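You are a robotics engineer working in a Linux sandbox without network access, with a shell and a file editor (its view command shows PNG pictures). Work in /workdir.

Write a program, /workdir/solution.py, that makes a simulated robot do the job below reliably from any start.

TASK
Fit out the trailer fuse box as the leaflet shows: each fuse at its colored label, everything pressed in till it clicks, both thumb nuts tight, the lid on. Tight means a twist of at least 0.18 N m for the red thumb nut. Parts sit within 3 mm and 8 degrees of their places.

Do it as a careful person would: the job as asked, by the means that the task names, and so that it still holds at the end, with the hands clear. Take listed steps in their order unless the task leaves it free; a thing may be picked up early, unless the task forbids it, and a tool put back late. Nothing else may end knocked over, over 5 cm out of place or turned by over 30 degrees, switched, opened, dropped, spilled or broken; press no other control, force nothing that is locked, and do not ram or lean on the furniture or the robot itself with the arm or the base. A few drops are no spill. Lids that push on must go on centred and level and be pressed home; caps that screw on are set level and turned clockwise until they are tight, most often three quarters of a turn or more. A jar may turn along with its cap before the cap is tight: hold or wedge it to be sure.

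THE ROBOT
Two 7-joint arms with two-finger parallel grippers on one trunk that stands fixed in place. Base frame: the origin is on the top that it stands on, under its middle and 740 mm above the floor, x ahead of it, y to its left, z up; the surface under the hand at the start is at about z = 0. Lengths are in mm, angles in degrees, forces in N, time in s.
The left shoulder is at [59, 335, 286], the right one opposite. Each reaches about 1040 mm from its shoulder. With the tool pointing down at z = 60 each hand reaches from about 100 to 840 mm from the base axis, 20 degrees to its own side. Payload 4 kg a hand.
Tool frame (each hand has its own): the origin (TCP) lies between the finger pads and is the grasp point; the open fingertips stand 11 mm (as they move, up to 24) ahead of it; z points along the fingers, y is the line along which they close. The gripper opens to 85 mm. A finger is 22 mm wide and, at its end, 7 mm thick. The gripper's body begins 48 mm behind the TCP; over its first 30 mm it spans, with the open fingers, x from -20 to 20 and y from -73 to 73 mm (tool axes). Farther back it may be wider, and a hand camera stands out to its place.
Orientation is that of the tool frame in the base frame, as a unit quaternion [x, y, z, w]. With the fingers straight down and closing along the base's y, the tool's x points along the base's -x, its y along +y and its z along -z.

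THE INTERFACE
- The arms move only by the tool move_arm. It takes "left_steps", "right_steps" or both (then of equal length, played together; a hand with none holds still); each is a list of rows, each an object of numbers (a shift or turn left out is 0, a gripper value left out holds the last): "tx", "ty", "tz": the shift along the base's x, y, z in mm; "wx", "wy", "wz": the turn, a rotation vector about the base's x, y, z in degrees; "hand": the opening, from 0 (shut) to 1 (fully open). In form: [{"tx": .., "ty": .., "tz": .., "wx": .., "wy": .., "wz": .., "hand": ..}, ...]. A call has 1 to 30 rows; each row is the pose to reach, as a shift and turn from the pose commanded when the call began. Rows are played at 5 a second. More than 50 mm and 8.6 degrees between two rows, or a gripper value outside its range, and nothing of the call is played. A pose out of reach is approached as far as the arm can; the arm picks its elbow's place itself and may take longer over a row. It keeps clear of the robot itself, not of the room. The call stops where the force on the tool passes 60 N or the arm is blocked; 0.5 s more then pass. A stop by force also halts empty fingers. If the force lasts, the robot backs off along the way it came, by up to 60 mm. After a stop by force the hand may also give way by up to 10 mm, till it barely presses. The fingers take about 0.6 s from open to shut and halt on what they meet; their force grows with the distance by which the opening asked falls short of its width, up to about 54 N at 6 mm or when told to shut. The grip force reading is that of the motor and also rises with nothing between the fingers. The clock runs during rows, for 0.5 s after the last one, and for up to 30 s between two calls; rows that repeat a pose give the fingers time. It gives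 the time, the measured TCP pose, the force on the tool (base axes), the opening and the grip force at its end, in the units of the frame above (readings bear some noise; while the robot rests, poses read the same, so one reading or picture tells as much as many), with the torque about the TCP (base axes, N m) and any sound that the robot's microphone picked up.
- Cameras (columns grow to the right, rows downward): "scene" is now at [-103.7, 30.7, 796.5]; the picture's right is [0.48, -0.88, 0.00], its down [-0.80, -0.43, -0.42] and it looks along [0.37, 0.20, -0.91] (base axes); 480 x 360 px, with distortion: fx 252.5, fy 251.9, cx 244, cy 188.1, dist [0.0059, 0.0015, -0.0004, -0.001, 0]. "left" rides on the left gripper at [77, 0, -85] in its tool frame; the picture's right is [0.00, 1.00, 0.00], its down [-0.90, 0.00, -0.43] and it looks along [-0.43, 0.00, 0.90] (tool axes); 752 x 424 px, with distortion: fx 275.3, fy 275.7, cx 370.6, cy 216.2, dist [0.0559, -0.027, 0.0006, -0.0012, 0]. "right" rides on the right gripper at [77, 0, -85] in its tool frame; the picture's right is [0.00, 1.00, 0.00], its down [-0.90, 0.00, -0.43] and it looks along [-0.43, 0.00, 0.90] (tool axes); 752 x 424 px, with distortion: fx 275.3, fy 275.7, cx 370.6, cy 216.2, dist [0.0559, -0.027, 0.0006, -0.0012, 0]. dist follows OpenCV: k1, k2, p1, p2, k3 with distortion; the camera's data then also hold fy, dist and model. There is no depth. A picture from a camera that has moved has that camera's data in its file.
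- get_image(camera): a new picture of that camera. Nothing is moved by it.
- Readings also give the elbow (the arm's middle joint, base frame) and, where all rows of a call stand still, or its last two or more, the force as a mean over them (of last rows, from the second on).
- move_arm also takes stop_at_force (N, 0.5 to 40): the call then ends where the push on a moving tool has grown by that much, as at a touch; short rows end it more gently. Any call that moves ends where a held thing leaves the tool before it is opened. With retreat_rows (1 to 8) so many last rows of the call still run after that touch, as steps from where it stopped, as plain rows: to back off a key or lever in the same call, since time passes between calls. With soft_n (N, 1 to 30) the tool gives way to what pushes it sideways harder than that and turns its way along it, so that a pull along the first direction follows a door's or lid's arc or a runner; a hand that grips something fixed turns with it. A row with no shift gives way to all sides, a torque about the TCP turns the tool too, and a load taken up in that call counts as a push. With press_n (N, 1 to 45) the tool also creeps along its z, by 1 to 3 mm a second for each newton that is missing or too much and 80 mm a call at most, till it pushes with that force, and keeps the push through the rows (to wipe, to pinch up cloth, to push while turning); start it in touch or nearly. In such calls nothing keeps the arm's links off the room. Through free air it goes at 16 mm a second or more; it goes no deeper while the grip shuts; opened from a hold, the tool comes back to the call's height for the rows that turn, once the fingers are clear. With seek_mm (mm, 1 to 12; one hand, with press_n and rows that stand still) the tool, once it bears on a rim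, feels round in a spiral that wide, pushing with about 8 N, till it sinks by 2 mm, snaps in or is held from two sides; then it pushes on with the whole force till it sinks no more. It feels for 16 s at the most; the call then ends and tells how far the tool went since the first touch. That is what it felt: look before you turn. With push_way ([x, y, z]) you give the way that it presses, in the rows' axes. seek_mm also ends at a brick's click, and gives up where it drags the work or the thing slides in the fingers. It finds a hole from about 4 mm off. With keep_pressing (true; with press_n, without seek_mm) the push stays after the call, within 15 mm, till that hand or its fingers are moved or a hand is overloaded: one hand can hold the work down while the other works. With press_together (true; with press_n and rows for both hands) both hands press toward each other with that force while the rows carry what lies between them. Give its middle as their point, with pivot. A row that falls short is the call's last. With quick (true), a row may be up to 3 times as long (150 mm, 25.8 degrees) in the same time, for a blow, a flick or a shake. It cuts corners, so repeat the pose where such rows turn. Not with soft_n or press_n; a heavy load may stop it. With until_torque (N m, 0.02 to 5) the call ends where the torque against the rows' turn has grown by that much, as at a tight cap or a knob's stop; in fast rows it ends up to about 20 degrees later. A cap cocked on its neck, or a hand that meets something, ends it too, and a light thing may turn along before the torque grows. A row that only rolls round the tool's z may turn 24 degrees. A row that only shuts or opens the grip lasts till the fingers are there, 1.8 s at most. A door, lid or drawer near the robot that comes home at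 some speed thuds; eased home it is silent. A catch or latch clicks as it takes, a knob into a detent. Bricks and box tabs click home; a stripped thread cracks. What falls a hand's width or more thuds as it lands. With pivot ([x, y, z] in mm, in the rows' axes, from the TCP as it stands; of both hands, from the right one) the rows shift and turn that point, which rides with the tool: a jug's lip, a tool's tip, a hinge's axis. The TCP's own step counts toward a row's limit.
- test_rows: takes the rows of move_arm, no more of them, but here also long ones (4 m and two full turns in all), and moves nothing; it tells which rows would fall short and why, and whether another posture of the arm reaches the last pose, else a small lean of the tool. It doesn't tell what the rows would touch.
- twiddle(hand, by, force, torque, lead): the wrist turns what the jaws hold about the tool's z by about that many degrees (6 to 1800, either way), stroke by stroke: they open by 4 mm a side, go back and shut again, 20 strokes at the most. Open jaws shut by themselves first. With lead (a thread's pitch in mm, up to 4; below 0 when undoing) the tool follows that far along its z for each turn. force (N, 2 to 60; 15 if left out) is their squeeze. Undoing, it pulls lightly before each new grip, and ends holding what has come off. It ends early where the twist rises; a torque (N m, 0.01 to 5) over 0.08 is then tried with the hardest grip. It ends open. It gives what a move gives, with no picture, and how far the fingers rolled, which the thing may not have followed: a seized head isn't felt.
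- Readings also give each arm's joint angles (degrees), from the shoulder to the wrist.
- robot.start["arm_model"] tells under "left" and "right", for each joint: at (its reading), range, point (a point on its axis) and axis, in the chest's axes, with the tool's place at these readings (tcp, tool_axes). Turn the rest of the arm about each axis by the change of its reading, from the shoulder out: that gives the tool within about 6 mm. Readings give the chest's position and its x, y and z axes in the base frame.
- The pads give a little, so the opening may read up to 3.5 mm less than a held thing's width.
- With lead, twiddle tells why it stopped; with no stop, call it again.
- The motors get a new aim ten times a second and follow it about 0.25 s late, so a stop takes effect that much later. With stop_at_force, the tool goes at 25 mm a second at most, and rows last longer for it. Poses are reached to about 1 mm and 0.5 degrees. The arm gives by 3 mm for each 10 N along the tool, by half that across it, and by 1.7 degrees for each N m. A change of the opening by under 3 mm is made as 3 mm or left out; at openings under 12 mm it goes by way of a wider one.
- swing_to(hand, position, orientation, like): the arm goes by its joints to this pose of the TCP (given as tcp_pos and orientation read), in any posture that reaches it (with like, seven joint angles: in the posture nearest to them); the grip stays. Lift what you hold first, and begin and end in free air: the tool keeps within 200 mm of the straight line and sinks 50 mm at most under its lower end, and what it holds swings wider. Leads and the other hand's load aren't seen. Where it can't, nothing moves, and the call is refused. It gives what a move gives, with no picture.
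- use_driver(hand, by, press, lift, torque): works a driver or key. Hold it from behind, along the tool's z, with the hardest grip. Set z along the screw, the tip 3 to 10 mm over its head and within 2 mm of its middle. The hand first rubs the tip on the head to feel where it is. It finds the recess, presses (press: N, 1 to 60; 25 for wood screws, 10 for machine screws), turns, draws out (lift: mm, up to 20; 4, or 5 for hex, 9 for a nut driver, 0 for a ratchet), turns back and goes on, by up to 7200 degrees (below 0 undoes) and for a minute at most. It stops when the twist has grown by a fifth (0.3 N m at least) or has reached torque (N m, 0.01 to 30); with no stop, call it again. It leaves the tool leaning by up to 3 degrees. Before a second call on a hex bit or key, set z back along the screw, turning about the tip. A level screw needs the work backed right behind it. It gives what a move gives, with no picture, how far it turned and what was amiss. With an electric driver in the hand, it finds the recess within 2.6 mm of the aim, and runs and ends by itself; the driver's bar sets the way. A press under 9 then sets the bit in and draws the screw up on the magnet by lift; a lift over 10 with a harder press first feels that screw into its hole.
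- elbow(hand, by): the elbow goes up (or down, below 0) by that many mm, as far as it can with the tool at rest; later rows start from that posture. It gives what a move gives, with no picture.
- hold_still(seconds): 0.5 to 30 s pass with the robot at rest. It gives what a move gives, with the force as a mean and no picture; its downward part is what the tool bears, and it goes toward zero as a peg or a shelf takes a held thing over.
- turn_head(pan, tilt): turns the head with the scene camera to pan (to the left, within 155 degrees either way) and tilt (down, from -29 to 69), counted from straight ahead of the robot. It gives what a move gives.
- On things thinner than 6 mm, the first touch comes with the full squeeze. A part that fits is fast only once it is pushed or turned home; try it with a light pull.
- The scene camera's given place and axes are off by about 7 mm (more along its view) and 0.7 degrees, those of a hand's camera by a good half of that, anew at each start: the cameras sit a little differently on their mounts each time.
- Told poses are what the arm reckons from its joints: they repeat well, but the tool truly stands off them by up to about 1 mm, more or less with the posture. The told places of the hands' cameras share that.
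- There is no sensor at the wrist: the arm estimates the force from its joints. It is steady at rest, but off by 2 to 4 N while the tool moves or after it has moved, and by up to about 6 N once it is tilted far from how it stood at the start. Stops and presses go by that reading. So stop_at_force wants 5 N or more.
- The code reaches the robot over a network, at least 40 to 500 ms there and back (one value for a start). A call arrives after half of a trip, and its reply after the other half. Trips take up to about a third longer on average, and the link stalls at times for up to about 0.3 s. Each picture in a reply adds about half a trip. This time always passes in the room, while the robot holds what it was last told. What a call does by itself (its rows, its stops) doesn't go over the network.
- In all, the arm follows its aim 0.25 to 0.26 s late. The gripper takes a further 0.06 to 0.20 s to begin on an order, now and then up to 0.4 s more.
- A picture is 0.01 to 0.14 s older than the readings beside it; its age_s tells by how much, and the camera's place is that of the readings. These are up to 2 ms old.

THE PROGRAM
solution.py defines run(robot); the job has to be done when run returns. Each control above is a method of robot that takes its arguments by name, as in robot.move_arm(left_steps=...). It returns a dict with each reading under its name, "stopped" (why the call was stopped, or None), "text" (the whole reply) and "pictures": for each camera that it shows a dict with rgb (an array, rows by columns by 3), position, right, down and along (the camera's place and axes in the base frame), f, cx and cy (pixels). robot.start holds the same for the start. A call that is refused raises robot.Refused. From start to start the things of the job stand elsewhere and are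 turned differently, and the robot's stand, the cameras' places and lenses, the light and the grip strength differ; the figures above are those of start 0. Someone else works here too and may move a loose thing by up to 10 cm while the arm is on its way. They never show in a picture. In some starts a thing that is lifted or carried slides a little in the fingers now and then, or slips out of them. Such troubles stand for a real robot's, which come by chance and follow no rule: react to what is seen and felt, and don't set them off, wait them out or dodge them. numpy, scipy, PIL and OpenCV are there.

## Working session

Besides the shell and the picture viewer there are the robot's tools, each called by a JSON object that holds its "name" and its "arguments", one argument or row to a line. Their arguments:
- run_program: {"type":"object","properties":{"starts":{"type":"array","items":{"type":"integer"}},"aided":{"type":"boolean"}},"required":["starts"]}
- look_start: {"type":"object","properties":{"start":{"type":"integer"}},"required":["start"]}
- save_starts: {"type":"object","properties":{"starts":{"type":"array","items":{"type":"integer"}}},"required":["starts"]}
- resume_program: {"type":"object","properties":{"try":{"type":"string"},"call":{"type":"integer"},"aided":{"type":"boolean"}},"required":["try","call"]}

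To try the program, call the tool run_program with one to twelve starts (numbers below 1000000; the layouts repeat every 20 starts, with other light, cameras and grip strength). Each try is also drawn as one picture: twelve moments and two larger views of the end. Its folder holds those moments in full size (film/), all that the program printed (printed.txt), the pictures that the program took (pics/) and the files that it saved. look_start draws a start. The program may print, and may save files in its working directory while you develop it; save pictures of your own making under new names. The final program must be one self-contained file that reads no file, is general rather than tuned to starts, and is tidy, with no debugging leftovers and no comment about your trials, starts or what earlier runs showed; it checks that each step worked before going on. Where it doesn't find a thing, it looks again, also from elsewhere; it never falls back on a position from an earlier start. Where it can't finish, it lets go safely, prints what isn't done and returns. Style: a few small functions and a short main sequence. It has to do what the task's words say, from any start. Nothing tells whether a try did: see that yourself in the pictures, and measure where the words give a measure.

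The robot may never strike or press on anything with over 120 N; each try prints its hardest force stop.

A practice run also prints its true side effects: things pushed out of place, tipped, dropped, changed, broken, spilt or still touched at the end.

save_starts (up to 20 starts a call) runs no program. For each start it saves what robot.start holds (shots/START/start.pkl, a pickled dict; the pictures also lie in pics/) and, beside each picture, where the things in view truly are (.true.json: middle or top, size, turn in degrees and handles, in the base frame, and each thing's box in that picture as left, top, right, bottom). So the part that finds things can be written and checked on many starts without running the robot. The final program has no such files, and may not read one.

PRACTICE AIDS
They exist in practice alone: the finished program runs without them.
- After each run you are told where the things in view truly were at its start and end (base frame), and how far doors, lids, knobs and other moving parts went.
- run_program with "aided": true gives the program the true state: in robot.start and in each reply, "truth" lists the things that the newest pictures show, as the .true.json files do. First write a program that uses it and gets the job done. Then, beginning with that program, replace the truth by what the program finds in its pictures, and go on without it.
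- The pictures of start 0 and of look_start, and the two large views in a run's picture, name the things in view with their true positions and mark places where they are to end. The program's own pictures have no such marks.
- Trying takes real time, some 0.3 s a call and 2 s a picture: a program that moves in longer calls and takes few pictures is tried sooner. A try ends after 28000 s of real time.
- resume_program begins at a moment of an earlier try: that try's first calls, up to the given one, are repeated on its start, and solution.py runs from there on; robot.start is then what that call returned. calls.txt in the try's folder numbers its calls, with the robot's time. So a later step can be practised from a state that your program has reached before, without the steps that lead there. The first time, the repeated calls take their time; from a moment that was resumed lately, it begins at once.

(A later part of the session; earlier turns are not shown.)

```bash
cd /workdir; cat src/a_geom.py src/b_see.py
```

```text
"""Fits out the trailer fuse box: relays, blade fuses, main fuse, thumb nuts and lid.

Lengths are in mm and angles in degrees; poses are 4 x 4 matrices in the base frame.
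"""
from collections import Counter
from contextlib import suppress
from dataclasses import dataclass, replace
from functools import lru_cache
from itertools import product
from operator import itemgetter

import cv2
import numpy as np
from numpy.linalg import inv, norm
from scipy.optimize import least_squares
from scipy.spatial.transform import Rotation


class Trouble(Exception):
    """A step did not work out."""


# ---------------------------------------------------------------- geometry

def shift(x=0., y=0., z=0.):
    pose = np.eye(4)
    pose[:3, 3] = x, y, z
    return pose


def turn(x=0., y=0., z=0.):
    pose = np.eye(4)
    pose[:3, :3] = cv2.Rodrigues(np.radians([x, y, z], dtype=float))[0]
    return pose


def apply(pose, points):
    return np.asarray(points) @ pose[:3, :3].T + pose[:3, 3]


def flat(x, y, yaw, z=0.):
    return shift(x, y, z) @ turn(z=yaw)


def heading_of(pose):
    return np.degrees(np.arctan2(pose[1, 0], pose[0, 0]))


def difference(start, end):
    """The shift and the rotation vector, in base axes, that lead from one pose to another."""
    return end[:3, 3] - start[:3, 3], Rotation.from_matrix(end[:3, :3] @ start[:3, :3].T).as_rotvec(degrees=True)


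def displaced(pose, move, rotation=(0, 0, 0)):
    """The pose shifted, and turned about its own origin, along the base axes."""
    return shift(*pose[:3, 3] + move) @ turn(*rotation) @ shift(*-pose[:3, 3]) @ pose


DOWN = turn(y=180)


@dataclass
class Solid:
    """An upright box or cylinder of one paint."""
    paint: str
    x: float
    y: float
    bottom: float
    top: float
    length: float
    width: float = None

    def __post_init__(self):
        self.round = self.width is None
        if self.round:
            angles = np.radians(np.arange(0, 360, 22.5))
            outline = np.c_[np.cos(angles), np.sin(angles)] * self.length * .506
        else:
            outline = np.array([(1, 1), (-1, 1), (-1, -1), (1, -1)]) * (self.length / 2, self.width / 2)
        self.outline = outline + (self.x, self.y)
        self.middle = np.array([self.x, self.y, (self.bottom + self.top) / 2])
        self.half = np.array([self.length, self.width or self.length, self.top - self.bottom]) / 2
        sides = np.roll(outline, -1, 0) - outline
        outward = np.c_[sides[:, 1], -sides[:, 0], 0 * sides[:, 0]] / norm(sides, axis=1)[:, None]
        self.normals = np.r_[outward, [(0, 0, -1), (0, 0, 1)]]
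        self.offsets = np.r_[(outward[:, :2] * self.outline).sum(1), -self.bottom, self.top]

    def hides(self, points, eye):
        depth = self.offsets - .15 - points @ self.normals.T
        rate = (eye - points) @ self.normals.T + 1e-9
        enter = np.where(rate < 0, depth / rate, 0).max(1).clip(0)
        return enter < np.where(rate > 0, depth / rate, 1).min(1)


class Shape:
    """Solids that belong together, with sample points on their edges and faces."""

    def __init__(self, spacing, *solids):
        self.solids, edges, faces = solids, [], []

        def between(a, b, spacing):
            count = max(round(norm(np.subtract(b, a)) / spacing), 1)
            return np.linspace(a, b, 2 * count + 1)[1::2]

        for s in solids:
            paint = list(PAINTS).index(s.paint)
            for i, (a, b) in enumerate(zip(s.outline, np.roll(s.outline, -1, 0))):
                side, before = s.normals[i], s.normals[:-2][i - 1]
                lines = [([*a, s.bottom], [*b, s.bottom], s.normals[-2], False), ([*a, s.top], [*b, s.top], s.normals[-1], False),
                         ([*a, s.bottom], [*a, s.top], before, s.round)]
                for start, end, other, smooth in lines:
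                    if norm(np.subtract(end, start)) > spacing / 4:
                        edges += [[*p, *side, *other, paint, smooth] for p in between(start, end, spacing)]
                if s.top - s.bottom > spacing / 2 and (i % 2 or not s.round):
                    faces += [[*p, z, *side, paint] for p in between(a, b, 2 * spacing) for z in between(s.bottom, s.top, 2 * spacing)]
            spread = s.half[:2] * (.75 if s.round else 1)
            faces += [[s.x + x, s.y + y, z, 0, 0, up, paint] for x, y in product(*(between(-h, h, 2 * spacing) for h in spread))
                      for z, up in ((s.bottom, -1), (s.top, 1))]
        self.edges, self.faces = np.array(edges), np.array(faces)
        corners = np.array([s.middle + sign * s.half for s in solids for sign in (-1, 1)])
        self.middles, self.halves, self.rounds = (np.array([getattr(s, name) for s in solids]) for name in ("middle", "half", "round"))
        self.middle, self.half, self.top = (corners.max(0) + corners.min(0)) / 2, np.ptp(corners, axis=0) / 2, corners[:, 2].max()

    def gap(self, balls, pose):
        """The least distance, up to 30 mm, between the shape at a pose and some balls (x, y, z, radius)."""
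        points, radii = (balls[:, :3] - pose[:3, 3]) @ pose[:3, :3], balls[:, 3]
        close = (abs(points - self.middle) - self.half).max(1) < radii + 30
        offsets = abs(points[close, None] - self.middles)
        beyond = offsets - self.halves
        across = np.where(self.rounds, norm(offsets[..., :2], axis=2) - self.halves[:, 0], beyond[..., :2].max(2))
        return (np.maximum(across, beyond[..., 2]) - radii[close, None]).min(initial=30)

    def balls(self, pose):
        return np.pad(apply(pose, self.edges[::3, :3]), ((0, 0), (0, 1)))

    def visible(self, points, eye):
        return ~np.any([s.hides(points, eye) for s in self.solids], axis=0)


# ---------------------------------------------------------------- the things of the job

PAINTS = {"table": (130, 130, 130), "dark": (56, 53, 55), "white": (215, 213, 208), "metal": (150, 150, 152), "mirror": (150, 150, 152), "wood": (185, 147, 111),
          "red": (190, 80, 80), "orange": (215, 125, 60), "yellow": (179, 156, 55), "green": (71, 125, 75), "blue": (68, 96, 185),
          "teal": (73, 136, 142), "glass": (112, 128, 122)}

# A plug-in part has its origin under the middle of its body, z toward its top and its key toward -x.
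BLADES = [Solid("metal", 0, y, -12, 0, 1.6, 8) for y in (-8, 8)]
PINS = [Solid("metal", x, y, -12, 0, 1, 6.3) for x, y in ((-7.5, 0), (7.5, 0), (0, -7), (0, 7))]
SHAPES = {colour: Shape(3, Solid(colour, 0, 0, 0, 21, 9, 29), *BLADES) for colour in ("red", "orange", "yellow", "green", "blue")}
SHAPES["breaker"] = Shape(3, Solid("mirror", 0, 0, 0, 28, 9, 29), Solid("dark", 0, 0, 28, 31, 5, 9), *BLADES)
SHAPES["relay"] = Shape(3, Solid("dark", 0, 0, 0, 27, 28, 28), Solid("white", -15.5, 0, 0, 27, 3, 4), *PINS)
SHAPES["flasher"] = Shape(3, Solid("white", 0, 0, 0, 8, 28, 28), Solid("white", -15.5, 0, 0, 8, 3, 4), Solid("teal", 0, 0, 8, 31, 26), *PINS)
SHAPES["main fuse"] = Shape(3, Solid("white", 0, 0, 1.2, 13, 22, 28), Solid("mirror", 0, 0, 0, 1.2, 18, 83))
SHAPES["nut"] = Shape(3, Solid("red", 0, 0, 0, 19, 25.5), Solid("dark", 0, 0, 19, 19.1, 8))
SHAPES["lid"] = Shape(5, Solid("glass", 0, 0, 0, 58, 156, 223), Solid("dark", 0, 0, 58, 76, 12, 59))
BODIES = {shape: Shape(3, *shape.solids[:-2]) for shape in SHAPES.values() if shape.solids[-1] is BLADES[-1]}
RESTS = dict.fromkeys(SHAPES, [turn(y=tilt) for tilt in (0, 45, 90, 130)] + [turn(x=45), turn(x=90)])
RESTS["nut"] = RESTS["main fuse"] = [turn(), turn(y=90)]
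RESTS["relay"] = RESTS["flasher"] = [turn(y=90) @ turn(z=roll) for roll in (0, 90, 270)] + [turn(), turn(y=180)]

# The box has x toward its relay sockets; rows are listed from its left (+y) to its right.
SOCKETS = list(zip(("relay", "flasher", "relay", "relay"), [(47, y) for y in (78, 26, -26, -78)]))
HOLDERS = list(zip(("green", "yellow", "breaker", "orange", "blue", "red", "orange", "yellow", "green", "breaker"),
                   product((-6, -47), (80, 40, 0, -40, -80))))
STUDS = [(31, -150), (-31, -150)]
BOX = Shape(4.5, Solid("mirror", 0, -30, 0, 4, 170, 308), Solid("dark", 0, 0, 4, 12, 156, 224), Solid("dark", 0, 0, 12, 22, 148, 216),
            *[Solid(kind if kind in PAINTS else "white", x - 18.1, y, 22, 22.3, 12.3, 30.35) for kind, (x, y) in HOLDERS],
            *[Solid("dark", x, y, 22, 40, 16, 36) for _, (x, y) in HOLDERS], *[Solid("dark", x, y, 22, 40, 35, 35) for _, (x, y) in SOCKETS],
            *[Solid("red", x, y, 4, 30, 21) for x, y in STUDS], *[Solid("metal", x, y, 30, 41, 6) for x, y in STUDS])
SLOTS = [shift(x, y, 22) for x, y in product((-25, 20), range(-92, 93, 46))]
SHELF = {"main fuse": [(-78, 60, 29)], "nut": [(-78, -30, 32), (-78, -90, 32)]}
RACK = Shape(10, Solid("wood", 0, 0, 0, 10, 220, 240), Solid("wood", -23, 0, 10, 22, 174, 240), Solid("wood", 98, 0, 10, 22, 24, 240),
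             *[Solid("dark", x, 0, 22, 22.1, 2.5, 240) for x in (-25, 20)])
LEAFLET = Shape(15, Solid("white", 149, 0, -2, 0, 298, 421))
LEAFLET_LEAN = turn(y=-62)
LEAFLET_AND_STAND = Shape(500, Solid("white", 150, 0, -180, 0, 304, 425))
CABLE = Shape(500, Solid("red", 31, -125, 4, 14, 8, 34))
TRUNK = Shape(500, Solid("dark", 0, 0, 0, 70, 92), Solid("dark", -5, 0, 70, 115, 135, 64), Solid("dark", -20, 0, 115, 350, 70, 50),
              Solid("dark", -55, 0, 350, 850, 90, 50), *[Solid("white", 60, y, 0, 340, 105) for y in (-330, 330)])


# ---------------------------------------------------------------- seeing

def features(rgb):
    """Log brightness and two hue coordinates of colours."""
    r, g, b = np.moveaxis(np.asarray(rgb, np.float32), -1, 0)
    total = r + g + b + 30
    return np.stack([np.log(total / 420), 2 * (r - g) / total, 2 * (g - b) / total], -1)


PAINT_HUES = features(list(PAINTS.values()))[:, 1:]
PAINT_SHADES = np.array([{"dark": -1, "white": 1}.get(name, 0) for name in PAINTS], np.float32)
PAINT_WAYS = np.c_[PAINT_SHADES, 2 * PAINT_HUES / np.maximum(norm(PAINT_HUES, axis=1, keepdims=True), .25)]
PAINT_IS_KNOWN = np.array([name not in ("metal", "mirror") for name in PAINTS])
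PAINT_GLINTS = np.array([name in ("metal", "white") for name in PAINTS])


class Camera:
    """What is learnt about a hand's camera: its offset on the mount and its colour cast."""

    def __init__(self):
        self.offset, self.doubt, self.cast = np.eye(4), 6, np.ones(3, np.float32)


class View:
    """One picture of a hand's camera, freed of distortion."""

    def __init__(self, picture, camera, tool, opening):
        self.camera, self.blockers = camera, []
        self.lens = np.array([[picture["f"], 0, picture["cx"] - .5], [0, picture["fy"], picture["cy"] - .5], [0, 0, 1]])
        self.rgb = cv2.undistort(picture["rgb"], self.lens, np.array(picture["dist"]))
        self.told = shift(*picture["position"])
        self.told[:3, :3] = Rotation.from_matrix(np.transpose([picture[k] for k in ("right", "down", "along")])).as_matrix()
        self.free = cv2.erode((self.rgb.max(2) > 0).astype(np.uint8), np.ones((7, 7)), borderValue=0)
        for low, high in finger_boxes(opening):
            corners = self.project(apply(tool, list(product(*zip(np.subtract(low, camera.doubt), np.add(high, camera.doubt))))))
            cv2.fillConvexPoly(self.free, cv2.convexHull(corners.astype(np.int32)), 0)

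    @property
    def pose(self):
        return self.told @ self.camera.offset

    def project(self, points, poses=np.eye(4)):
        matrices = (self.lens @ inv(self.pose)[:3] @ poses).astype(np.float32)
        image = np.c_[points, np.ones(len(points))].astype(np.float32) @ np.swapaxes(matrices, -1, -2)
        return image[..., :2] / np.maximum(image[..., 2:], 1)

    @lru_cache(16)
    def layer(self, blur):
        """The blurred features, and as a fourth one the amount of fine bright detail."""
        sharp = features(self.rgb / self.camera.cast)
        detail = cv2.morphologyEx(cv2.GaussianBlur(sharp[..., 0], (0, 0), .7), cv2.MORPH_TOPHAT, np.ones((9, 9)))
        return cv2.GaussianBlur(np.dstack([sharp, detail]), (0, 0), blur)

    def sees(self, points):
        """Which points the picture shows. Blockers, if there are any, take the place of the fingers' mask."""
        pixels = self.project(points)
        if not self.blockers:
            return sample(self.free, pixels[None])[0] > 0
        clear = [shape.visible(apply(inv(pose), points), (inv(pose) @ self.pose)[:3, 3]) for shape, pose in self.blockers]
        return np.all(clear, 0) & (abs(pixels - self.lens[:2, 2]) < (350, 200)).all(1)

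    def outline(self, shape, pose):
        """The visible edge points of a shape, their outward picture normals, their paints, and which of them bound a solid."""
        eye = (inv(pose) @ self.pose)[:3, 3]
        points, one, other, paint, smooth = np.split(shape.edges, [3, 6, 9, 10], 1)
        facing = [((eye - points) * normal).sum(1) > 0 for normal in (one, other)]
        bounds = facing[0] != facing[1]
        keep = np.where(smooth[:, 0], bounds, facing[0] | facing[1])
        keep[keep] = shape.visible(points[keep], eye) & self.sees(apply(pose, points[keep]))
        points, one, other = points[keep], one[keep], other[keep]
        here, ahead, outside = (self.project(points + step, pose) for step in (0, np.cross(one, other), one + other))
        normals = (ahead - here)[:, ::-1] * (1, -1)
        normals *= np.sign((normals * (outside - here)).sum(1, keepdims=True)) / (norm(normals, axis=1, keepdims=True) + 1e-6)
        return points, normals.astype(np.float32), paint[keep, 0].astype(int), bounds[keep]

    def surface(self, shape, pose):
        """The visible face points of a shape, their paints, and how squarely they are seen."""
        eye = (inv(pose) @ self.pose)[:3, 3]
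        points, normals, paints = np.split(shape.faces, [3, 6], 1)
        facing = ((eye - points) * normals).sum(1) / norm(eye - points, axis=1)
        keep = facing > .1
        keep[keep] = shape.visible(points[keep], eye) & self.sees(apply(pose, points[keep]))
        return points[keep], paints[keep, 0].astype(int), facing[keep] ** 2


def sample(image, pixels):
    if not pixels.size:
        return np.zeros(pixels.shape[:2] + image.shape[2:], image.dtype)
    return cv2.remap(image, np.ascontiguousarray(pixels, np.float32), None, cv2.INTER_LINEAR)


GRID_ORIGIN, GRID_STEP, GRID_SIZE = np.array([-150, -720]), 3, (360, 560)
DISC = cv2.getStructuringElement(cv2.MORPH_ELLIPSE, (17, 17))


def grid_points(height):
    cells = np.indices(GRID_SIZE).reshape(2, -1).T
    return np.c_[GRID_ORIGIN + GRID_STEP * cells, np.broadcast_to(height, len(cells))]


def top_views(views, height):
    """Each view redrawn as a map of the level at this height; NaN where it doesn't see."""
    maps, points = [], grid_points(height)
    for view in views:
        pixels = view.project(points).reshape(*GRID_SIZE, 2)
        seen = sample(view.free, pixels) > 0
        layer = sample(view.layer(.7), pixels)[..., :3]
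        layer[~seen] = np.nan
        maps.append(layer)
    return np.array(maps)


def middle_of(maps):
    """The median over the maps that see a place; zero where none does."""
    count = np.isfinite(maps).sum(0, keepdims=True)
    ordered = np.sort(maps, 0)
    return np.nan_to_num(sum(np.take_along_axis(ordered, i.clip(0), 0)[0] for i in ((count - 1) // 2, count // 2)) / 2)


def rough_place(views, solids, height, yaws, near=(300, 0), within=900, weights=(1, 2, 2)):
    """The level pose at which the solids, drawn from above, best match the views; and how well they do."""
    maps = top_views(views, height)
    maps[..., 0] -= np.nanmedian(maps[..., 0].reshape(len(maps), -1), 1)[:, None, None]
    table, best = middle_of(maps) * np.float32(weights), []
    for yaw in yaws:
        outlines = [s.outline @ turn(z=yaw)[:2, :2].T / GRID_STEP for s in solids]
        low = np.concatenate(outlines).min(0) - 6
        size = np.ceil(np.concatenate(outlines).max(0) + 6 - low).astype(int)
        drawing = np.full((*size * 3, 3), PAINTS["table"], np.uint8)
        for s, outline in zip(solids, outlines):
            cv2.fillConvexPoly(drawing, np.rint((outline - low)[:, ::-1] * 3 + 1).astype(np.int32), PAINTS[s.paint])
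        drawing = cv2.GaussianBlur(features(drawing) * np.float32(weights), (0, 0), 3)[1::3, 1::3]
        match = cv2.matchTemplate(table.clip(drawing.min((0, 1)), drawing.max((0, 1))), drawing, cv2.TM_CCOEFF_NORMED)
        places = GRID_ORIGIN + GRID_STEP * (np.indices(match.shape).reshape(2, -1).T - low)
        match = match.ravel() * (norm(places - near, axis=1) < within)
        best.append((match.max(), *places[match.argmax()], yaw))
    quality, *place = max(best)
    return flat(*place), quality


def hue_gap(colours, paints):
    """How far colours lie from paints, which may look somewhat paler or richer."""
    hues = PAINT_HUES[paints]
    richness = (colours[..., 1:3] * hues).sum(-1, keepdims=True) / ((hues ** 2).sum(-1, keepdims=True) + 1e-4)
    return norm(colours[..., 1:3] - richness.clip(.7, 1.8) * hues, axis=-1)


K=dict(eps=.08,tan=1.5,det=.3,d0=.15,inner=1,hue=.5,pot=.004)
def likeness(shape, views, poses, blur):
    """How well the shape explains the views at each of some poses, all of which lie near the first."""
    total = np.zeros(len(poses))
    for view in views:
        layer = view.layer(blur)
        points, normals, paints, bounds = view.outline(shape, poses[0])
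        pixels = view.project(points, poses)
        across, along = ((sample(layer, pixels - way * (blur + .3)) - sample(layer, pixels + way * (blur + .3)))[..., :3] for way in (normals, normals[:, ::-1] * np.float32([1, -1])))
        size, noise = (np.sqrt(np.einsum("pnk,pnk->pn", step, step)) for step in (across, along))
        contrast = np.where(bounds & PAINT_IS_KNOWN[paints], np.einsum("pnk,nk->pn", across, PAINT_WAYS[paints]), size - noise)
        total += (contrast / (abs(contrast) + K['tan'] * noise + K['eps'])).sum(1) / (len(points) / 2 + len(shape.edges) / 4)
        points, paints, weights = view.surface(shape, poses[0])
        colours, glints = sample(layer, view.project(points, poses)), PAINT_GLINTS[paints]
        total += K['hue'] * (np.exp(-(hue_gap(colours, paints) / .2) ** 2) - 1) @ (weights * PAINT_IS_KNOWN[paints]) / (weights.sum() + .1)
        total += K['det'] * colours[..., 3] / (colours[..., 3] + K['d0']) @ np.where(glints, 1 / (glints.sum() + 4), -1 / ((~glints).sum() + 4))
    return total / max(len(views), 1)


def nudged(shape, pose, nudges):
    """Copies of a pose, each shifted and turned about the shape's middle by one row of nudges."""
    poses, middle = np.tile(pose, (len(nudges), 1, 1)), apply(pose, shape.middle)
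    poses[:, :3, :3] = Rotation.from_rotvec(nudges[:, 3:], degrees=True).as_matrix() @ pose[:3, :3]
    poses[:, :3, 3] = middle + nudges[:, :3] - poses[:, :3, :3] @ shape.middle
    return poses


def climb(shape, views, pose, spread, blurs, count=100, ground=None):
    """Improves a pose by trying ever closer random changes; returns the likeness and the pose."""
    random, spread = np.random.default_rng(0), np.diag(spread) if np.ndim(spread) == 1 else spread
    for blur in blurs:
        nudges = random.normal(size=(count // 2, len(spread))) @ spread
        nudges = np.r_[0 * nudges[:1], nudges, -nudges]
        poses = nudged(shape, pose, nudges)
        best = nudges[np.argsort(-rating(shape, views, poses, blur, ground))[:8]]
        pose = nudged(shape, pose, best.mean(0)[None])[0]
        spread = np.linalg.qr(np.r_[.35 * spread, best * .3], mode="r")
    poses = pose[None].copy()
    return rating(shape, views, poses, blurs[-1], ground)[0], poses[0]


def rating(shape, views, poses, blur, ground):
    """The likeness; with a ground, the poses are first set down on it, and those that lie low are preferred."""
    if ground is None:
        return likeness(shape, views, poses, blur)
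    points = shape.edges[:, :3] @ poses[:, :3, :3].transpose(0, 2, 1) + poses[:, None, :3, 3]
    poses[:, 2, 3] += (sample(ground, points[..., 1::-1] - GRID_ORIGIN[::-1]) - points[..., 2]).max(1)
    return likeness(shape, views, poses, blur) - K['pot'] * (poses[:, 2] @ [*shape.middle, 1])


def height_map(fixtures):
    """The height of whatever a loose part would rest on, mm by mm; a dark line on wood is a slit."""
    ground = np.zeros(np.multiply(GRID_SIZE, GRID_STEP), np.float32)
    for solid, pose in sorted(((solid, pose) for shape, pose in fixtures for solid in shape.solids), key=lambda one: one[0].top):
        outline = apply(pose, np.pad(solid.outline, ((0, 0), (0, 1))))[:, 1::-1] - GRID_ORIGIN[::-1]
        cv2.fillConvexPoly(ground, np.rint(outline).astype(np.int32), solid.top - 12 * (solid.length < 3))
    return cv2.erode(ground, np.ones((4, 4)))


def colour_edges(shape, view, pose, reach):
    """Points on the edges of a shape's coloured solids, the places where the picture shows them, and their normals."""
    points, normals, paints, bounds = view.outline(shape, pose)
    keep = bounds & (norm(PAINT_HUES[paints], axis=1) > .3)
    points, normals, paints, steps = points[keep], normals[keep], paints[keep], np.arange(-reach - 1, reach + 1.1, .2)
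    pixels = view.project(points, pose)
    colours = sample(cv2.GaussianBlur(view.rgb / view.camera.cast, (0, 0), .7), pixels[:, None] + normals[:, None] * steps[:, None])
    profile = np.einsum("nsk,nk->ns", -np.diff(colours), PAINT_WAYS[paints, 1:])
    slope = profile[:, :-10] - profile[:, 10:]
    best = slope.argmax(1)
    keep = (slope.max(1) > 20) & (best > 0) & (best < slope.shape[1] - 1)
    return points[keep], (pixels + normals * steps[5:-5][best, None])[keep], normals[keep]


def fit_edges(shape, views, pose, camera=None, guides=None):
    """Fits a level shape to the colour edges in the views, and with it the offset of the camera, if one is given."""
    def setting(x):
        if camera:
            camera.offset = shift(*x[4:7]) @ turn(*x[7:])
        return displaced(pose, (*x[:2], 0), (0, 0, x[2]))

    def misfit(x):
        now = setting(x)
        gaps = [((view.project(points, now) - pixels) * normals).sum(1) + x[3] for view, (points, pixels, normals) in zip(views, matches)]
        return np.concatenate(gaps + [x * (.01, .01, .01, 1, .1, .1, .1, 1, 1, 1)[:len(x)]])

    x = np.r_[0, 0, 0, 0, np.ravel(difference(np.eye(4), camera.offset)) if camera else []]
    for reach in (4, 3, 2):
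        matches = [colour_edges(shape, view, guide, reach) for view, guide in zip(views, guides or [setting(x)] * len(views))]
        for scale in (3, .4):
            x = x + least_squares(lambda d: misfit(x + d - 1), np.ones(len(x)), loss="soft_l1", f_scale=scale, diff_step=.05, max_nfev=12).x - 1
        guides = None
    return setting(x)


def stand_out(view, paint):
    """A picture of how strongly each pixel shows the paint."""
    layer, way = view.layer(.7)[..., :3], PAINT_WAYS[list(PAINTS).index(paint)] / 2
    if paint == "dark":
        return -layer[..., 0] / 2 - (norm(layer[..., 1:], axis=2) - .08).clip(0)
    if paint == "white":
        return layer[..., 0] / 2 - norm(layer[..., 1:], axis=2)
    if paint == "mirror":
        return cv2.GaussianBlur(abs(layer[..., 0] - cv2.GaussianBlur(layer[..., 0], (0, 0), 12)), (0, 0), 3)
    return (layer @ way - 1.5 * abs(layer @ np.float32([0, way[2], -way[1]]))).clip(0)


def patches(views, paint, heights, ignored):
    """Small patches of a paint, at the heights of a map, on which the views agree; each with its strength. Some solids are left out."""
    points, maps = grid_points(heights.ravel()), []
    for view in views:
        free, pixels = view.free.copy(), view.project(points).reshape(*GRID_SIZE, 2)
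        for solid, pose in ignored:
            corners = [(*corner, z) for corner in solid.outline for z in (solid.bottom, solid.top)]
            cv2.fillConvexPoly(free, cv2.convexHull(view.project(corners, pose).clip(-5000, 5000).astype(np.int32)), 0)
        picture, seen = sample(stand_out(view, paint), pixels), sample(cv2.erode(free, np.ones((3, 3))), pixels) > 0
        patch = cv2.morphologyEx(np.where(seen, picture, np.median(picture[seen]) if seen.any() else 0), cv2.MORPH_TOPHAT, DISC)
        maps.append(np.where(seen, patch, np.nan))
    level = cv2.GaussianBlur(middle_of(np.array(maps)), (0, 0), 2)
    peaks = np.flatnonzero((level == cv2.dilate(level, np.ones((9, 9)))) & (level > .1))
    return list(zip(level.ravel()[peaks], points[peaks]))


def recognise(kind, views, point, ground, reach=12):
    """The likeness and the pose of a part whose body is near a point, in any way that it may rest."""
    shape, tries = SHAPES[kind], []
    steps = np.array(sorted(product(np.arange(-reach, reach + 1, 3), repeat=2), key=norm))
    for rest, yaw in product(RESTS[kind], range(0, 360, 15)):
        poses = np.tile(shift(*point) @ turn(z=yaw) @ rest @ shift(z=-shape.top / 2), (len(steps), 1, 1))
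        poses[:, :2, 3] += steps
        scores = rating(shape, views, poses, 2, ground)
        tries.append((scores.max(), poses[scores.argmax()]))
    tries = sorted(tries, key=lambda one: -one[0])[:10]
    tries = [climb(shape, views, pose, (1.2, 1.2, 0, 3, 3, 4), (2, 2, 1, 1, 1), 60, ground) for _, pose in tries]
    pose = max(tries, key=lambda one: one[0])[1]
    return refine(shape, views, pose, ground)


def refine(shape, views, pose, ground):
    """The likeness and the exact pose of a part that rests about as given: level if it is nearly so, else in any way."""
    upright = pose[:3, np.argmax(abs(pose[2, :3]))]
    lean = np.degrees(np.cross(upright * np.sign(upright[2]), (0, 0, 1)))
    if norm(lean) < 4:
        pose = climb(shape, views, nudged(shape, pose, np.r_[0, 0, 0, lean][None])[0], (1, 1, 0, 0, 0, 2), (2, 1, 1, 1, 1), 60, ground)[1]
    else:
        pose = climb(shape, views, pose, (1, 1, .5, 3, 3, 3), (2, 2) + (1,) * 6)[1]
    return likeness(shape, views, pose[None], 1)[0], pose
```

```bash
cd /workdir; cat src/c_arm.py src/d_bench.py
```

```text
# ---------------------------------------------------------------- arms

SHOULDER = {"left": np.array([60., 330, 286]), "right": np.array([60., -330, 286])}
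JOINT_SIGNS = {"left": np.array([-1, 1, 1, 1, 1, 1, 1]), "right": np.array([1, 1, -1, 1, -1, 1, -1])}
UPPER_ARM, FOREARM, HAND_LENGTH = 421, 314, 310
FULL_OPENING, LOWEST_WAY, HOVER, HANDOVER_SLACK = 85, 110, 50, 16


def posture(side, pose):
    """The joint angles that reach a tool pose with the elbow straight up, or None."""
    wrist = pose[:3, 3] - HAND_LENGTH * pose[:3, 2] - SHOULDER[side]
    span = norm(wrist)
    if not 250 < span < 722:
        return None
    heading = np.degrees(np.arctan2(wrist[1], wrist[0]))
    bend = np.degrees(np.arccos((span ** 2 - UPPER_ARM ** 2 - FOREARM ** 2) / (2 * UPPER_ARM * FOREARM)))
    lean = np.degrees(np.arccos(wrist[2] / span) - np.arccos((UPPER_ARM ** 2 + span ** 2 - FOREARM ** 2) / (2 * UPPER_ARM * span)))
    m = (turn(z=heading) @ turn(y=lean + bend)).T @ pose @ turn(z=180)
    swivel, pitch, roll = np.degrees([np.arctan2(m[1, 2], m[0, 2]), np.arccos(np.clip(m[2, 2], -1, 1)), np.arctan2(m[2, 1], -m[2, 0])])
    return np.array([heading, lean, 0, bend, swivel, pitch, roll]) * JOINT_SIGNS[side]


def elbow_and_tool(side, angles):
    heading, lean, twist, bend, swivel, pitch, roll = angles * JOINT_SIGNS[side]
    elbow = shift(*SHOULDER[side]) @ turn(z=heading) @ turn(y=lean) @ turn(z=twist) @ shift(z=UPPER_ARM)
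    return elbow[:3, 3], elbow @ turn(y=bend) @ shift(z=FOREARM) @ turn(z=swivel) @ turn(y=pitch) @ turn(z=roll + 180) @ shift(z=HAND_LENGTH)


def strain(side, pose):
    """How awkward a tool pose is for an arm: 0 for an easy one, infinite if it is out of reach."""
    angles = posture(side, pose)
    if angles is None:
        return np.inf
    heading, _, _, bend, swivel, pitch, roll = abs(angles)
    load = np.array([(heading - 70) / 45, (bend - 130) / 15, (55 - bend) / 35, (swivel - 50) / 60, (pitch - 90) / 20, (25 - pitch) / 22, (roll - 110) / 52])
    return np.inf if load.max() > 1 else (load.clip(0) ** 2 + 3 * load.clip(0) ** 8).sum()


@lru_cache(None)
def hand_balls(opening):
    """Balls (x, y, z, radius) in the tool frame that stand for fingers, gripper body, camera and wrist."""
    balls = [(0, 0, z, 47) for z in range(-115, -340, -25)] + [(0, y, -75, 30) for y in (-30, 0, 30)] + [(x, 0, -98, 34) for x in (50, 78)]
    for low, high in finger_boxes(opening):
        spacing = 4 if high[2] > -10 else 8
        axes = [np.linspace(a, b, int((b - a) / spacing) + 2) for a, b in zip(low, high)]
        balls += [(*p, 0 if spacing == 4 else 2) for p in product(*axes) if p[2] == high[2] or p[0] in (low[0], high[0]) and p[1] in (low[1], high[1])]
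    return np.array(balls)


@lru_cache(None)
def hand_shape(opening, with_camera=True):
    boxes = finger_boxes(opening) + [((20, -34, -132), (112, 34, -86))] * with_camera
    return Shape(500, Solid("dark", 0, 0, -340, -75, 84), *[Solid("dark", (a + d) / 2, (b + e) / 2, c, f, d - a, e - b) for (a, b, c), (d, e, f) in boxes])


def arm_balls(side, pose, opening):
    balls = hand_balls(round(opening)).copy()
    balls[:, :3] = apply(pose, balls[:, :3])
    elbow = elbow_and_tool(side, posture(side, pose))[0]
    return np.r_[balls, np.linspace([*elbow, 60], [*apply(pose, (0, 0, -HAND_LENGTH)), 55], 7)]


class Arm:
    """One arm; it keeps track of the pose last asked for."""

    def __init__(self, robot, side):
        self.robot, self.side, self.reply = robot, side, robot.start
        self.pose = self.measured()
        self.camera, self.box, self.held, self.grip, self.clicked = Camera(), None, None, None, False

    def reading(self, name):
        return np.array(self.reply[f"{self.side}_{name}"], float)

    def measured(self):
        pose = shift(*self.reading("tcp_pos"))
        pose[:3, :3] = Rotation.from_quat(self.reading("orientation")).as_matrix()
        return pose

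    @property
    def width(self):
        return float(self.reading("gripper_width"))

    def hand(self, with_camera=True):
        return hand_shape(round(self.width), with_camera), self.measured()

    def look(self):
        picture = self.robot.get_image(camera=self.side)["pictures"][self.side]
        return View(picture, self.camera, self.measured(), self.width)

    def note(self, reply):
        self.reply = reply
        self.clicked |= "snap" in str(reply.get("heard")) or "click" in str(reply.get("heard"))
        return reply["stopped"]

    def swing(self, pose, like=None):
        """Goes to a pose by the joints; returns whether the robot took the order."""
        try:
            stopped = self.note(self.robot.swing_to(hand=self.side, position=pose[:3, 3].tolist(), like=list(posture(self.side, pose) if like is None else like),
                                                    orientation=Rotation.from_matrix(pose[:3, :3]).as_quat().tolist()))
        except self.robot.Refused:
            return False
        self.pose = self.measured() if stopped else pose
        if stopped:
            raise Trouble(stopped)
        return True

    def relax(self):
        """Aims at the pose that the tool really has, which takes off any push."""
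        self.pose = self.measured()
        self.swing(self.pose, self.reading("joint angles"))

    def move(self, *waypoints, opening=None, step=48, rest=0, **options):
        """Moves through the waypoints on straight lines; returns why it was stopped, or None."""
        poses, last = [], self.pose
        for goal in waypoints:
            move, rotation = difference(last, goal)
            only_rolls = norm(move) < .01 and norm(np.cross(rotation, last[:3, 2])) < .01
            count = int(max(norm(move) / step, norm(rotation) / (22 if only_rolls else 8.4)) + .999)
            poses += [displaced(last, move * i / count, rotation * i / count) for i in range(1, count + 1)]
            last = goal
        poses += [last] * rest
        grip = {} if opening is None else {"hand": min(opening / FULL_OPENING, 1)}
        for first in range(0, len(poses), 30):
            rows = [dict(zip(("tx", "ty", "tz", "wx", "wy", "wz"), np.r_[difference(self.pose, p)].tolist()), **grip) for p in poses[first:first + 30]]
            stopped = self.note(self.robot.move_arm(**{f"{self.side}_steps": rows}, **options))
            if stopped:
                self.relax()
                return stopped
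            self.pose = poses[first:first + 30][-1]

    def go(self, *waypoints, **options):
        """A move that has to run to its end."""
        stopped = self.move(*waypoints, **options)
        if stopped:
            raise Trouble(stopped)


def finger_tips(opening):
    """How far the fingertips stand ahead of the TCP."""
    return np.interp(opening, (0, 10, 28, 42, 60, 85), (23.6, 23.5, 22.3, 20.8, 17.6, 11))


def finger_boxes(opening):
    """Lower and upper corners, in the tool frame, of boxes that hold the fingers."""
    inner, tip = opening / 2, finger_tips(opening)
    parts = [(11, 0, 7.5, tip - 38, tip), (11, 0, 13.5, tip - 44, tip - 7), (16, 0, 33, tip - 62, tip - 40), (19.5, 0, 52 - inner / 2, -75, tip - 52)]
    return [((-x, min(ys), back), (x, max(ys), front)) for x, near, far, back, front in parts
            for ys in ((inner + near, inner + far), (-inner - near, -inner - far))]


# ---------------------------------------------------------------- moving about the bench

@dataclass(eq=False)
class Part:
    kind: str
    pose: np.ndarray
    measured: bool = False
    fitted: bool = False
    troubles: int = 0

    @property
    def shape(self):
        return SHAPES[self.kind]

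    @property
    def middle(self):
        return apply(self.pose, (0, 0, self.shape.top / 2))


class Bench:
    """The two arms and what is known of the things around them."""

    def __init__(self, robot):
        self.robot, self.arms = robot, [Arm(robot, side) for side in SHOULDER]
        self.fixtures, self.parts, self.views, self.blanks = {TRUNK: np.eye(4)}, [], [], []
        self.ground = None

    def other(self, arm):
        return self.arms[arm is self.arms[0]]

    def loose(self, kind=None):
        return [part for part in self.parts if not part.fitted and kind in (None, part.kind)]

    def gap(self, balls, but=None, floor=0):
        things = [*self.fixtures.items(), *((part.shape, part.pose) for part in self.parts if part is not but)]
        return min((balls[:, 2] - balls[:, 3]).min() - floor, *(shape.gap(balls, pose) for shape, pose in things))

    def room(self, arm, pose, opening, but=None):
        """The clearance of an arm at a pose; below zero if it collides or can't reach."""
        return -np.inf if posture(arm.side, pose) is None else self.gap(arm_balls(arm.side, pose, opening), but)

    def leeway(self, arm, pose, floor=0):
        """The clearance of an arm and of what it carries, from the other hand too."""
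        if posture(arm.side, pose) is None:
            return -np.inf
        balls = arm_balls(arm.side, pose, arm.width)
        if arm.held:
            balls = np.r_[balls, arm.held.shape.balls(pose @ inv(arm.grip.pose))]
        shape, place = self.other(arm).hand()
        return min(self.gap(balls, floor=floor), shape.gap(balls, place))


def way_out(bench, arm, pose, height, pull):
    """Poses that back the tool out to a height, part of the way also toward the shoulder, and the least leeway between them."""
    inward = (SHOULDER[arm.side] - pose[:3, 3]) * (1, 1, 0)
    first, last = (pose @ shift(z=-max(0, z - pose[2, 3]) / max(-pose[2, 2], .5)) for z in (LOWEST_WAY, height))
    last = displaced(last, pull * inward / norm(inward))
    return [first, last], min(bench.leeway(arm, between) for between in np.linspace(first, last, 6)[1:])


def route(bench, arm, goal):
    """The lowest free way to a goal, else the least tight one, or None: poses that lead out, across (as the joints swing) and in."""
    best, ends = (-6, None), lru_cache(None)(lambda end, height, pull: way_out(bench, arm, (arm.pose, goal)[end], height, pull))
    for height, *pulls in sorted(product((LOWEST_WAY, 150, 200, 260, 330, 400), (0, 150, -100), (0, 150, -100)), key=lambda way: np.abs(way).sum()):
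        (out, one), (back, other) = (ends(end, height, pull) for end, pull in enumerate(pulls))
        if min(one, other) - 6 > best[0]:
            first, last = posture(arm.side, out[-1]), posture(arm.side, back[-1])
            first[6] += 360 * np.round((arm.reading("joint angles") - first)[[4, 6]].sum() / 360)
            across = [elbow_and_tool(arm.side, angles)[1] for angles in np.linspace(first, last, int(abs(last - first).max() / 4) + 2)]
            spare = min(one - 6, other - 6, *(bench.leeway(arm, pose, floor=66) - 12 for pose in across))
            best = max(best, (spare, (out, across[1:], [back[0], goal])), key=itemgetter(0))
            if spare > 0:
                break
    return best[1]


def travel(bench, arm, goal, opening=None):
    """Takes the tool up, across and down to the goal."""
    way = route(bench, arm, goal)
    if not way:
        raise Trouble("there is no free way for the arm")
    out, across, back = way
    if abs(posture(arm.side, across[-1]) - arm.reading("joint angles")).max() > 35:
        arm.go(*out)
        half = len(across) // 2
        if arm.swing(across[-1]):
            across = []
        elif arm.swing(across[half]):
            across = [] if arm.swing(across[-1]) else across[half:]
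        out = []
    arm.go(*out, *across[1:-1:2], *across[-1:], *back, opening=opening, rest=1)
    if norm(difference(goal, arm.measured())[0]) > 4:
        raise Trouble("the arm fell short")


def park(bench, arm):
    outward = np.sign(SHOULDER[arm.side][1])
    goal = flat(290, 600 * outward, 170 * outward, 330) @ DOWN
    if norm(difference(arm.pose, goal)[0]) > 5:
        travel(bench, arm, goal, None if arm.held else FULL_OPENING)


def viewpoints(bench, arm, spot, height):
    """Free tool poses from which the hand's camera looks down on a spot, each with its awkwardness."""
    found = []
    for yaw, (ahead, aside), higher in product(range(0, 360, 20), ((40, 0), (-20, 0), (-75, 0), (0, 80), (0, -80)), (0, 70)):
        pose = flat(*spot[:2], yaw, height + higher) @ shift(-ahead, aside) @ DOWN
        cost = strain(arm.side, pose) + abs(ahead - 40) / 80 + abs(aside) / 80 + higher / 50
        if cost < np.inf and bench.room(arm, pose, FULL_OPENING) > 15:
            found.append((cost, pose))
    return found


def pick_viewpoints(choices, count):
    """A few easy viewpoints from different sides, and their cost."""
    picked, total = [], 0
    for _ in range(count):
        costs = [cost + sum(3 * (pose[:3, 0] @ other[:3, 0] + .5).clip(0) for other in picked) for cost, pose in choices]
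        picked += [choices[np.argmin(costs)][1]] if choices else []
        total += min(costs, default=np.inf)
    return total, picked


def look_round(bench, spot, height, count=3, arms=None):
    """Pictures of a spot from several sides, taken by the arm that gets there best."""
    plans = [(*pick_viewpoints(viewpoints(bench, arm, spot, height), count), arm) for arm in arms or bench.arms]
    _, poses, arm = min(plans, key=lambda plan: plan[0] + norm(plan[2].pose[:2, 3] - spot[:2]) / 500)
    views = []
    if poses:
        park(bench, bench.other(arm))
    for pose in sorted(poses, key=lambda pose: posture(arm.side, pose)[6], reverse=bool(arm.reading("joint angles")[6] > 0)):
        with suppress(Trouble):
            travel(bench, arm, pose, FULL_OPENING)
            views.append(arm.look())
    return views
```

```bash
cd /workdir; cat src/e_find.py src/g_job.py
```

```text
# ---------------------------------------------------------------- finding the things

NEEDED = Counter([kind for kind, _ in SOCKETS + HOLDERS] + ["main fuse", "nut", "nut", "lid"])
GLIMPSE, CLOSE_LOOK, STILL_THERE = .15, .28, .15


def survey(bench, x=330):
    """Pictures of the whole table from high up."""
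    views = []
    for arm in sorted(bench.arms, key=lambda arm: abs(arm.pose[1, 3])):
        outward = np.sign(SHOULDER[arm.side][1])
        for y, yaw in ((150, 90), (150, -90), (450, -90), (450, 90)):
            with suppress(Trouble):
                travel(bench, arm, flat(x, y * outward, yaw * outward, 380) @ DOWN, FULL_OPENING)
                views.append(arm.look())
        park(bench, arm)
    return views


def balance_colours(camera, views):
    """Takes the grey of the table as the camera's white."""
    points = grid_points(0)[::7]
    points = points[(abs(points[:, :2] - (280, 100)) < (220, 450)).all(1)]
    colours = np.concatenate([sample(v.rgb, v.project(points[v.sees(points)])[None])[0] for v in views if v.camera is camera]) + np.float32(1)
    camera.cast = np.median(colours / colours.mean(1, keepdims=True), 0)
    View.layer.cache_clear()


def measure_box(arm, views, box):
    """The box as this arm sees it; its camera's offset is fitted along with it."""
    views = [view for view in views if view.camera is arm.camera and view.sees(apply(box, BOX.edges[:, :3])).mean() > .4]
    guides = [climb(BOX, [view], box, (4, 4, 3, 0, 0, 1), (4, 3, 2, 2, 1, 1), 50)[1] for view in views]
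    return fit_edges(BOX, views, box, arm.camera, guides)


def place_leaflet(bench, box):
    rows = [np.array([box @ flat(x, y, yaw) @ LEAFLET_LEAN for x, y in product(np.r_[180:330:8, 100:180:8], np.r_[0:160:10, -160:0:10])])
            for yaw in range(-24, 25, 3)]
    leaflet = np.concatenate(rows)[np.argmax([likeness(LEAFLET, bench.views, poses, 3) for poses in rows])]
    bench.fixtures[LEAFLET_AND_STAND] = climb(LEAFLET, bench.views, leaflet, (4, 4, 0, 0, 0, 1), (3, 2, 2))[1]


def place_box(bench):
    """Finds the box and calibrates both hands' cameras on it."""
    for x in (330, 250, 420):
        bench.views += survey(bench, x)
        for arm in bench.arms:
            balance_colours(arm.camera, bench.views)
        box, quality = rough_place(bench.views, BOX.solids, 22, range(0, 360, 3))
        if quality > .55:
            break
    else:
        raise Trouble("the fuse box is not in sight")
    place_leaflet(bench, box)
    for arm in bench.arms:
        bench.views += look_round(bench, apply(box, (0, -30, 0)), 165, arms=[arm])
        arm.box, arm.camera.doubt = measure_box(arm, bench.views, box), 2
    if norm(np.ravel(difference(*(arm.box for arm in bench.arms)))) > 4:
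        raise Trouble("the two hands don't agree on the place of the fuse box")
    bench.fixtures[BOX] = bench.fixtures[CABLE] = arm.box
    place_leaflet(bench, arm.box)


def place_rack(bench):
    """Finds the rack and looks at it from close by; returns these views."""
    box = bench.fixtures[BOX]
    rack = rough_place(bench.views, RACK.solids[:3], 22, heading_of(box) + np.arange(-42, 43, 3), box[:2, 3], 600, (.3, 2, 2))[0]
    rack = max((climb(RACK, bench.views, rack @ turn(z=yaw), (8, 8, 0, 0, 0, 2), (4, 3, 2, 2, 1), 60) for yaw in (-10, 0, 10)), key=itemgetter(0))[1]
    views = look_round(bench, apply(rack, (-30, 0, 0)), 165)
    bench.fixtures[RACK] = climb(RACK, views, rack, (1.5, 1.5, 0, 0, 0, .5), (2, 2, 1, 1, 1), 60)[1]
    bench.ground = height_map([(shape, bench.fixtures[shape]) for shape in (BOX, CABLE, RACK)])
    return views


def stock_slots(bench, views):
    """Notes the fuses that stand in the rack's slits."""
    for slot in SLOTS:
        pose = bench.fixtures[RACK] @ slot
        fits = [(*climb(BODIES[shape], best_views(views, pose[:3, 3]), pose, (1, 1, 0, 0, 0, 1), (2, 1, 1), 40), kind) for kind, shape in SHAPES.items() if shape in BODIES]
        score, pose, kind = max(((score - .13 * (kind == "breaker"), pose, kind) for score, pose, kind in fits), key=itemgetter(0))
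        if score > .11 and is_open(bench, apply(pose, (0, 0, 10))):
            bench.parts.append(Part(kind, pose, measured=True))


def best_views(views, spot):
    around = spot + 20 * np.array([(1, 0, 0), (-1, 0, 0), (0, 1, 0), (0, -1, 0)])
    return sorted((view for view in views if view.sees(around).all()), key=lambda view: norm(view.pose[:3, 3] - spot))[:3]


def is_open(bench, spot):
    """Whether a spot near the box might hold a part that isn't known yet."""
    ball = np.r_[spot, 0][None]
    taken = [(shape, pose) for shape, pose in bench.fixtures.items() if shape is not RACK] + [(part.shape, part.pose) for part in bench.parts]
    return (norm(apply(inv(bench.fixtures[BOX]), spot) - (0, -130, 0)) < 560 and all(shape.gap(ball, pose) > 2 for shape, pose in taken)
            and all(norm(spot[:2] - blank[:2]) > 20 for blank in bench.blanks))


def likely_spots(bench, views, kind, near):
    """Where the views may show a part of this kind, the likeliest first."""
    paint, box = "teal" if kind == "flasher" else SHAPES[kind].solids[0].paint, bench.fixtures[BOX]
    heights = cv2.dilate(bench.ground[::GRID_STEP, ::GRID_STEP], np.ones((5, 5))) + (7 if SHAPES[kind] in BODIES else 17)
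    found = patches(views, paint, heights, [(solid, box) for solid in BOX.solids if solid.paint == paint != "mirror"])
    focus, span = (apply(box, (0, -280, 0)), 3000) if near is None else (near, 600)
    spots = [apply(bench.fixtures[RACK], spot) for spot in SHELF.get(kind, [])]
    spots += [spot for _, spot in sorted(found, key=lambda patch: norm(patch[1][:2] - focus[:2]) / span - patch[0])]
    return [spot for spot in spots if is_open(bench, spot) and best_views(views, spot)]


def take_stock(bench, views, kind, near=None):
    """Notes the likeliest places of the parts of a kind that are still missing."""
    missing = NEEDED[kind] - sum(part.kind == kind for part in bench.parts)
    if missing and kind == "lid":
        pose, quality = rough_place(views, SHAPES[kind].solids, 60, range(0, 180, 5), weights=(1, 6, 6))
        bench.parts += [Part(kind, pose)] * bool(quality > .3)
    elif missing > 0:
        spots = likely_spots(bench, views, kind, near)[:missing + (6 if kind in ("relay", "breaker") else 2)]
        fits = [recognise(kind, best_views(views, spot), spot, bench.ground) for spot in spots]
        for score, pose in sorted(fits, key=lambda fit: fit[1][2, 3] / 300 - fit[0]):
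            part = Part(kind, pose)
            if missing and score > GLIMPSE and is_open(bench, part.middle):
                bench.parts.append(part)
                missing -= 1


def measure(bench, part, views):
    """Fits a part anew to close views of its place; forgets it if it isn't there."""
    if part.kind == "lid":
        score, pose = climb(part.shape, views, part.pose, (8, 8, 0, 0, 0, 4), (4, 4, 3, 3, 2, 2, 1, 1))
    else:
        score, pose = recognise(part.kind, views, part.middle, bench.ground)
    if score > CLOSE_LOOK / (2 if part.kind == "lid" else 1):
        part.pose, part.measured = pose, True
    else:
        bench.parts.remove(part)
        bench.blanks.append(part.middle)


def examine(bench, part):
    """Looks at a part and its neighbours from close by."""
    views = look_round(bench, part.middle, 175 if part.kind == "lid" else 112)
    for other in bench.loose():
        if other is part or not other.measured and norm(other.middle - part.middle) < 70:
            measure(bench, other, views)
            take_stock(bench, views, other.kind, other.middle)


def find(bench, kind):
    """A loose part of a kind, measured from close by. Looks again, and from elsewhere, if none is known."""
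    for x in (330, 230, 430, None):
        for _ in range(4):
            if not bench.loose(kind):
                take_stock(bench, bench.views, kind)
            for part in sorted(bench.loose(kind), key=lambda part: (-part.troubles, not part.measured))[:1]:
                if not part.measured:
                    examine(bench, part)
                if part.measured:
                    return part
        if x:
            bench.views, bench.blanks = survey(bench, x), []
    raise Trouble(f"no {kind} is to be found")


def get_bearings(bench):
    """Finds the box, the leaflet, the rack and the loose parts."""
    place_box(bench)
    views = place_rack(bench)
    stock_slots(bench, views)
    bench.views += views
    for kind in sorted(NEEDED, key=lambda kind: (kind == "relay", kind not in SHELF)):
        take_stock(bench, bench.views, kind)


# ---------------------------------------------------------------- the job

TRIES = 8


def bring(bench, kind, seats, rise):
    """Fetches a part and holds it closely over its seat; returns the arm and the seat."""
    arm = fetch(bench, kind, seats)
    seat = arm.box @ seat_options(bench, arm, arm.grip, seats)[0][1]
    park(bench, bench.other(arm))
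    travel(bench, arm, shift(z=rise + 20) @ seat @ arm.grip.pose)
    arm.move(shift(z=rise) @ seat @ arm.grip.pose, stop_at_force=12, rest=1)
    if not still_holds(arm):
        raise Trouble("it slipped out of the fingers")
    arm.clicked = False
    return arm, seat


def height_over(arm, seat):
    """How far the held part is above its seat."""
    return (arm.measured() @ inv(arm.grip.pose))[2, 3] - seat[2, 3]


def push(arm, force, rows=12):
    """Pushes straight down while giving way to all sides; returns whether the push was stopped."""
    return arm.move(rest=rows, press_n=force, soft_n=2, push_way=[0, 0, -1])


def press_home(arm):
    """Pushes hard, then harder with a little wiggle, until it clicks; returns whether it did."""
    stopped = push(arm, 45, 25)
    for _ in range(4):
        if stopped or arm.clicked or arm.reading("force")[2] > 52:
            break
        aim = shift(z=-1.2) @ arm.pose
        stopped = arm.move(*(shift(x, y) @ aim for x, y in ((2, 0), (0, 2), (-2, 0), (0, -2), (0, 0))), step=1.5, rest=1)
    arm.relax()
    return arm.clicked


def settle(arm, seat, within, force=8):
    """Lowers the held part lightly, feeling round for the opening if need be; returns whether it got down so far."""
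    push(arm, force)
    arm.relax()
    if height_over(arm, seat) > within:
        arm.move(rest=2, press_n=force, seek_mm=5, push_way=[0, 0, -1])
        arm.relax()
    return height_over(arm, seat) < within


def release(bench, arm, pose):
    """Leaves the held part at a pose, and returns it."""
    part = Part(arm.held.kind, pose, measured=True, troubles=1)
    bench.parts.append(part)
    let_go(arm)
    return part


def reach_over(arm, point):
    """Brings the shut fingertips over a point."""
    goal = displaced(arm.pose, point + (0, 0, 8) - apply(arm.pose, (0, 0, finger_tips(0))))
    arm.go(displaced(arm.pose, (*goal[:2, 3] - arm.pose[:2, 3], 0)), opening=0, rest=3)
    arm.go(goal, rest=1)


def plug_in(bench, kind, place):
    arm, seat = bring(bench, kind, [flat(*place, yaw, 35) for yaw in ((0, 180) if SHAPES[kind] in BODIES else (0,))], 20)
    if arm.held.troubles:
        settle(arm, seat, 4, 14)
    if not press_home(arm) and height_over(arm, seat) > 3.8:
        raise Trouble("it didn't go in")
    part = release(bench, arm, seat)
    if not arm.clicked:
        reach_over(arm, apply(seat, (0, 16.5, 32) if kind == "breaker" else (0, 0, part.shape.top + 4)))
        press_home(arm)
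        arm.go(shift(z=HOVER) @ arm.pose)
    if not arm.clicked:
        raise Trouble("it didn't click in")
    part.fitted = True


def lay_main_fuse(bench):
    arm, seat = bring(bench, "main fuse", [flat(0, STUDS[0][1], yaw, 30) for yaw in (90, -90)], 14)
    if not settle(arm, seat, 2.5):
        raise Trouble("it didn't go over the studs")
    release(bench, arm, seat).fitted = True


def screw_on(bench, stud):
    arm, seat = bring(bench, "nut", [flat(*stud, yaw, 39.3) for yaw in range(0, 360, 45)], 5)
    if not settle(arm, seat, 1):
        raise Trouble("it didn't go onto the stud")
    for _ in range(6):
        if arm.note(bench.robot.twiddle(hand=arm.side, by=1800, torque=.3, lead=.25)):
            break
    tight = "twist" in str(arm.reply["stopped"])
    arm.relax()
    if not tight:
        raise Trouble("it didn't get tight")
    release(bench, arm, shift(z=-7.3) @ seat).fitted = True


def close_lid(bench):
    arm, seat = bring(bench, "lid", [flat(0, 0, yaw, 12) for yaw in (0, 180)], 58)
    arm.move(shift(z=14) @ seat @ arm.grip.pose, stop_at_force=15)
    if not settle(arm, seat, 7, 12) or not press_home(arm) and height_over(arm, seat) > 1.5:
        raise Trouble("it didn't go on")
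    release(bench, arm, seat).fitted = True


def attempt(bench, name, step, *arguments):
    """Tries a step several times; returns whether it was done."""
    for _ in range(TRIES):
        try:
            step(bench, *arguments)
            return True
        except Trouble as trouble:
            print(f"{name}: {trouble}")
            for _ in range(3):
                with suppress(Trouble):
                    recover(bench)
                    break
    return False


def steps():
    return ([(f"{kind} at {place}", plug_in, kind, place) for kind, place in SOCKETS + HOLDERS] + [("main fuse", lay_main_fuse)]
            + [(f"thumb nut at {stud}", screw_on, stud) for stud in STUDS] + [("lid", close_lid)])


def run(robot):
    bench = Bench(robot)
    get_bearings(bench)
    for step in steps():
        if not attempt(bench, *step):
            print("Not done:", step[0])
    for arm in bench.arms:
        park(bench, arm)
```

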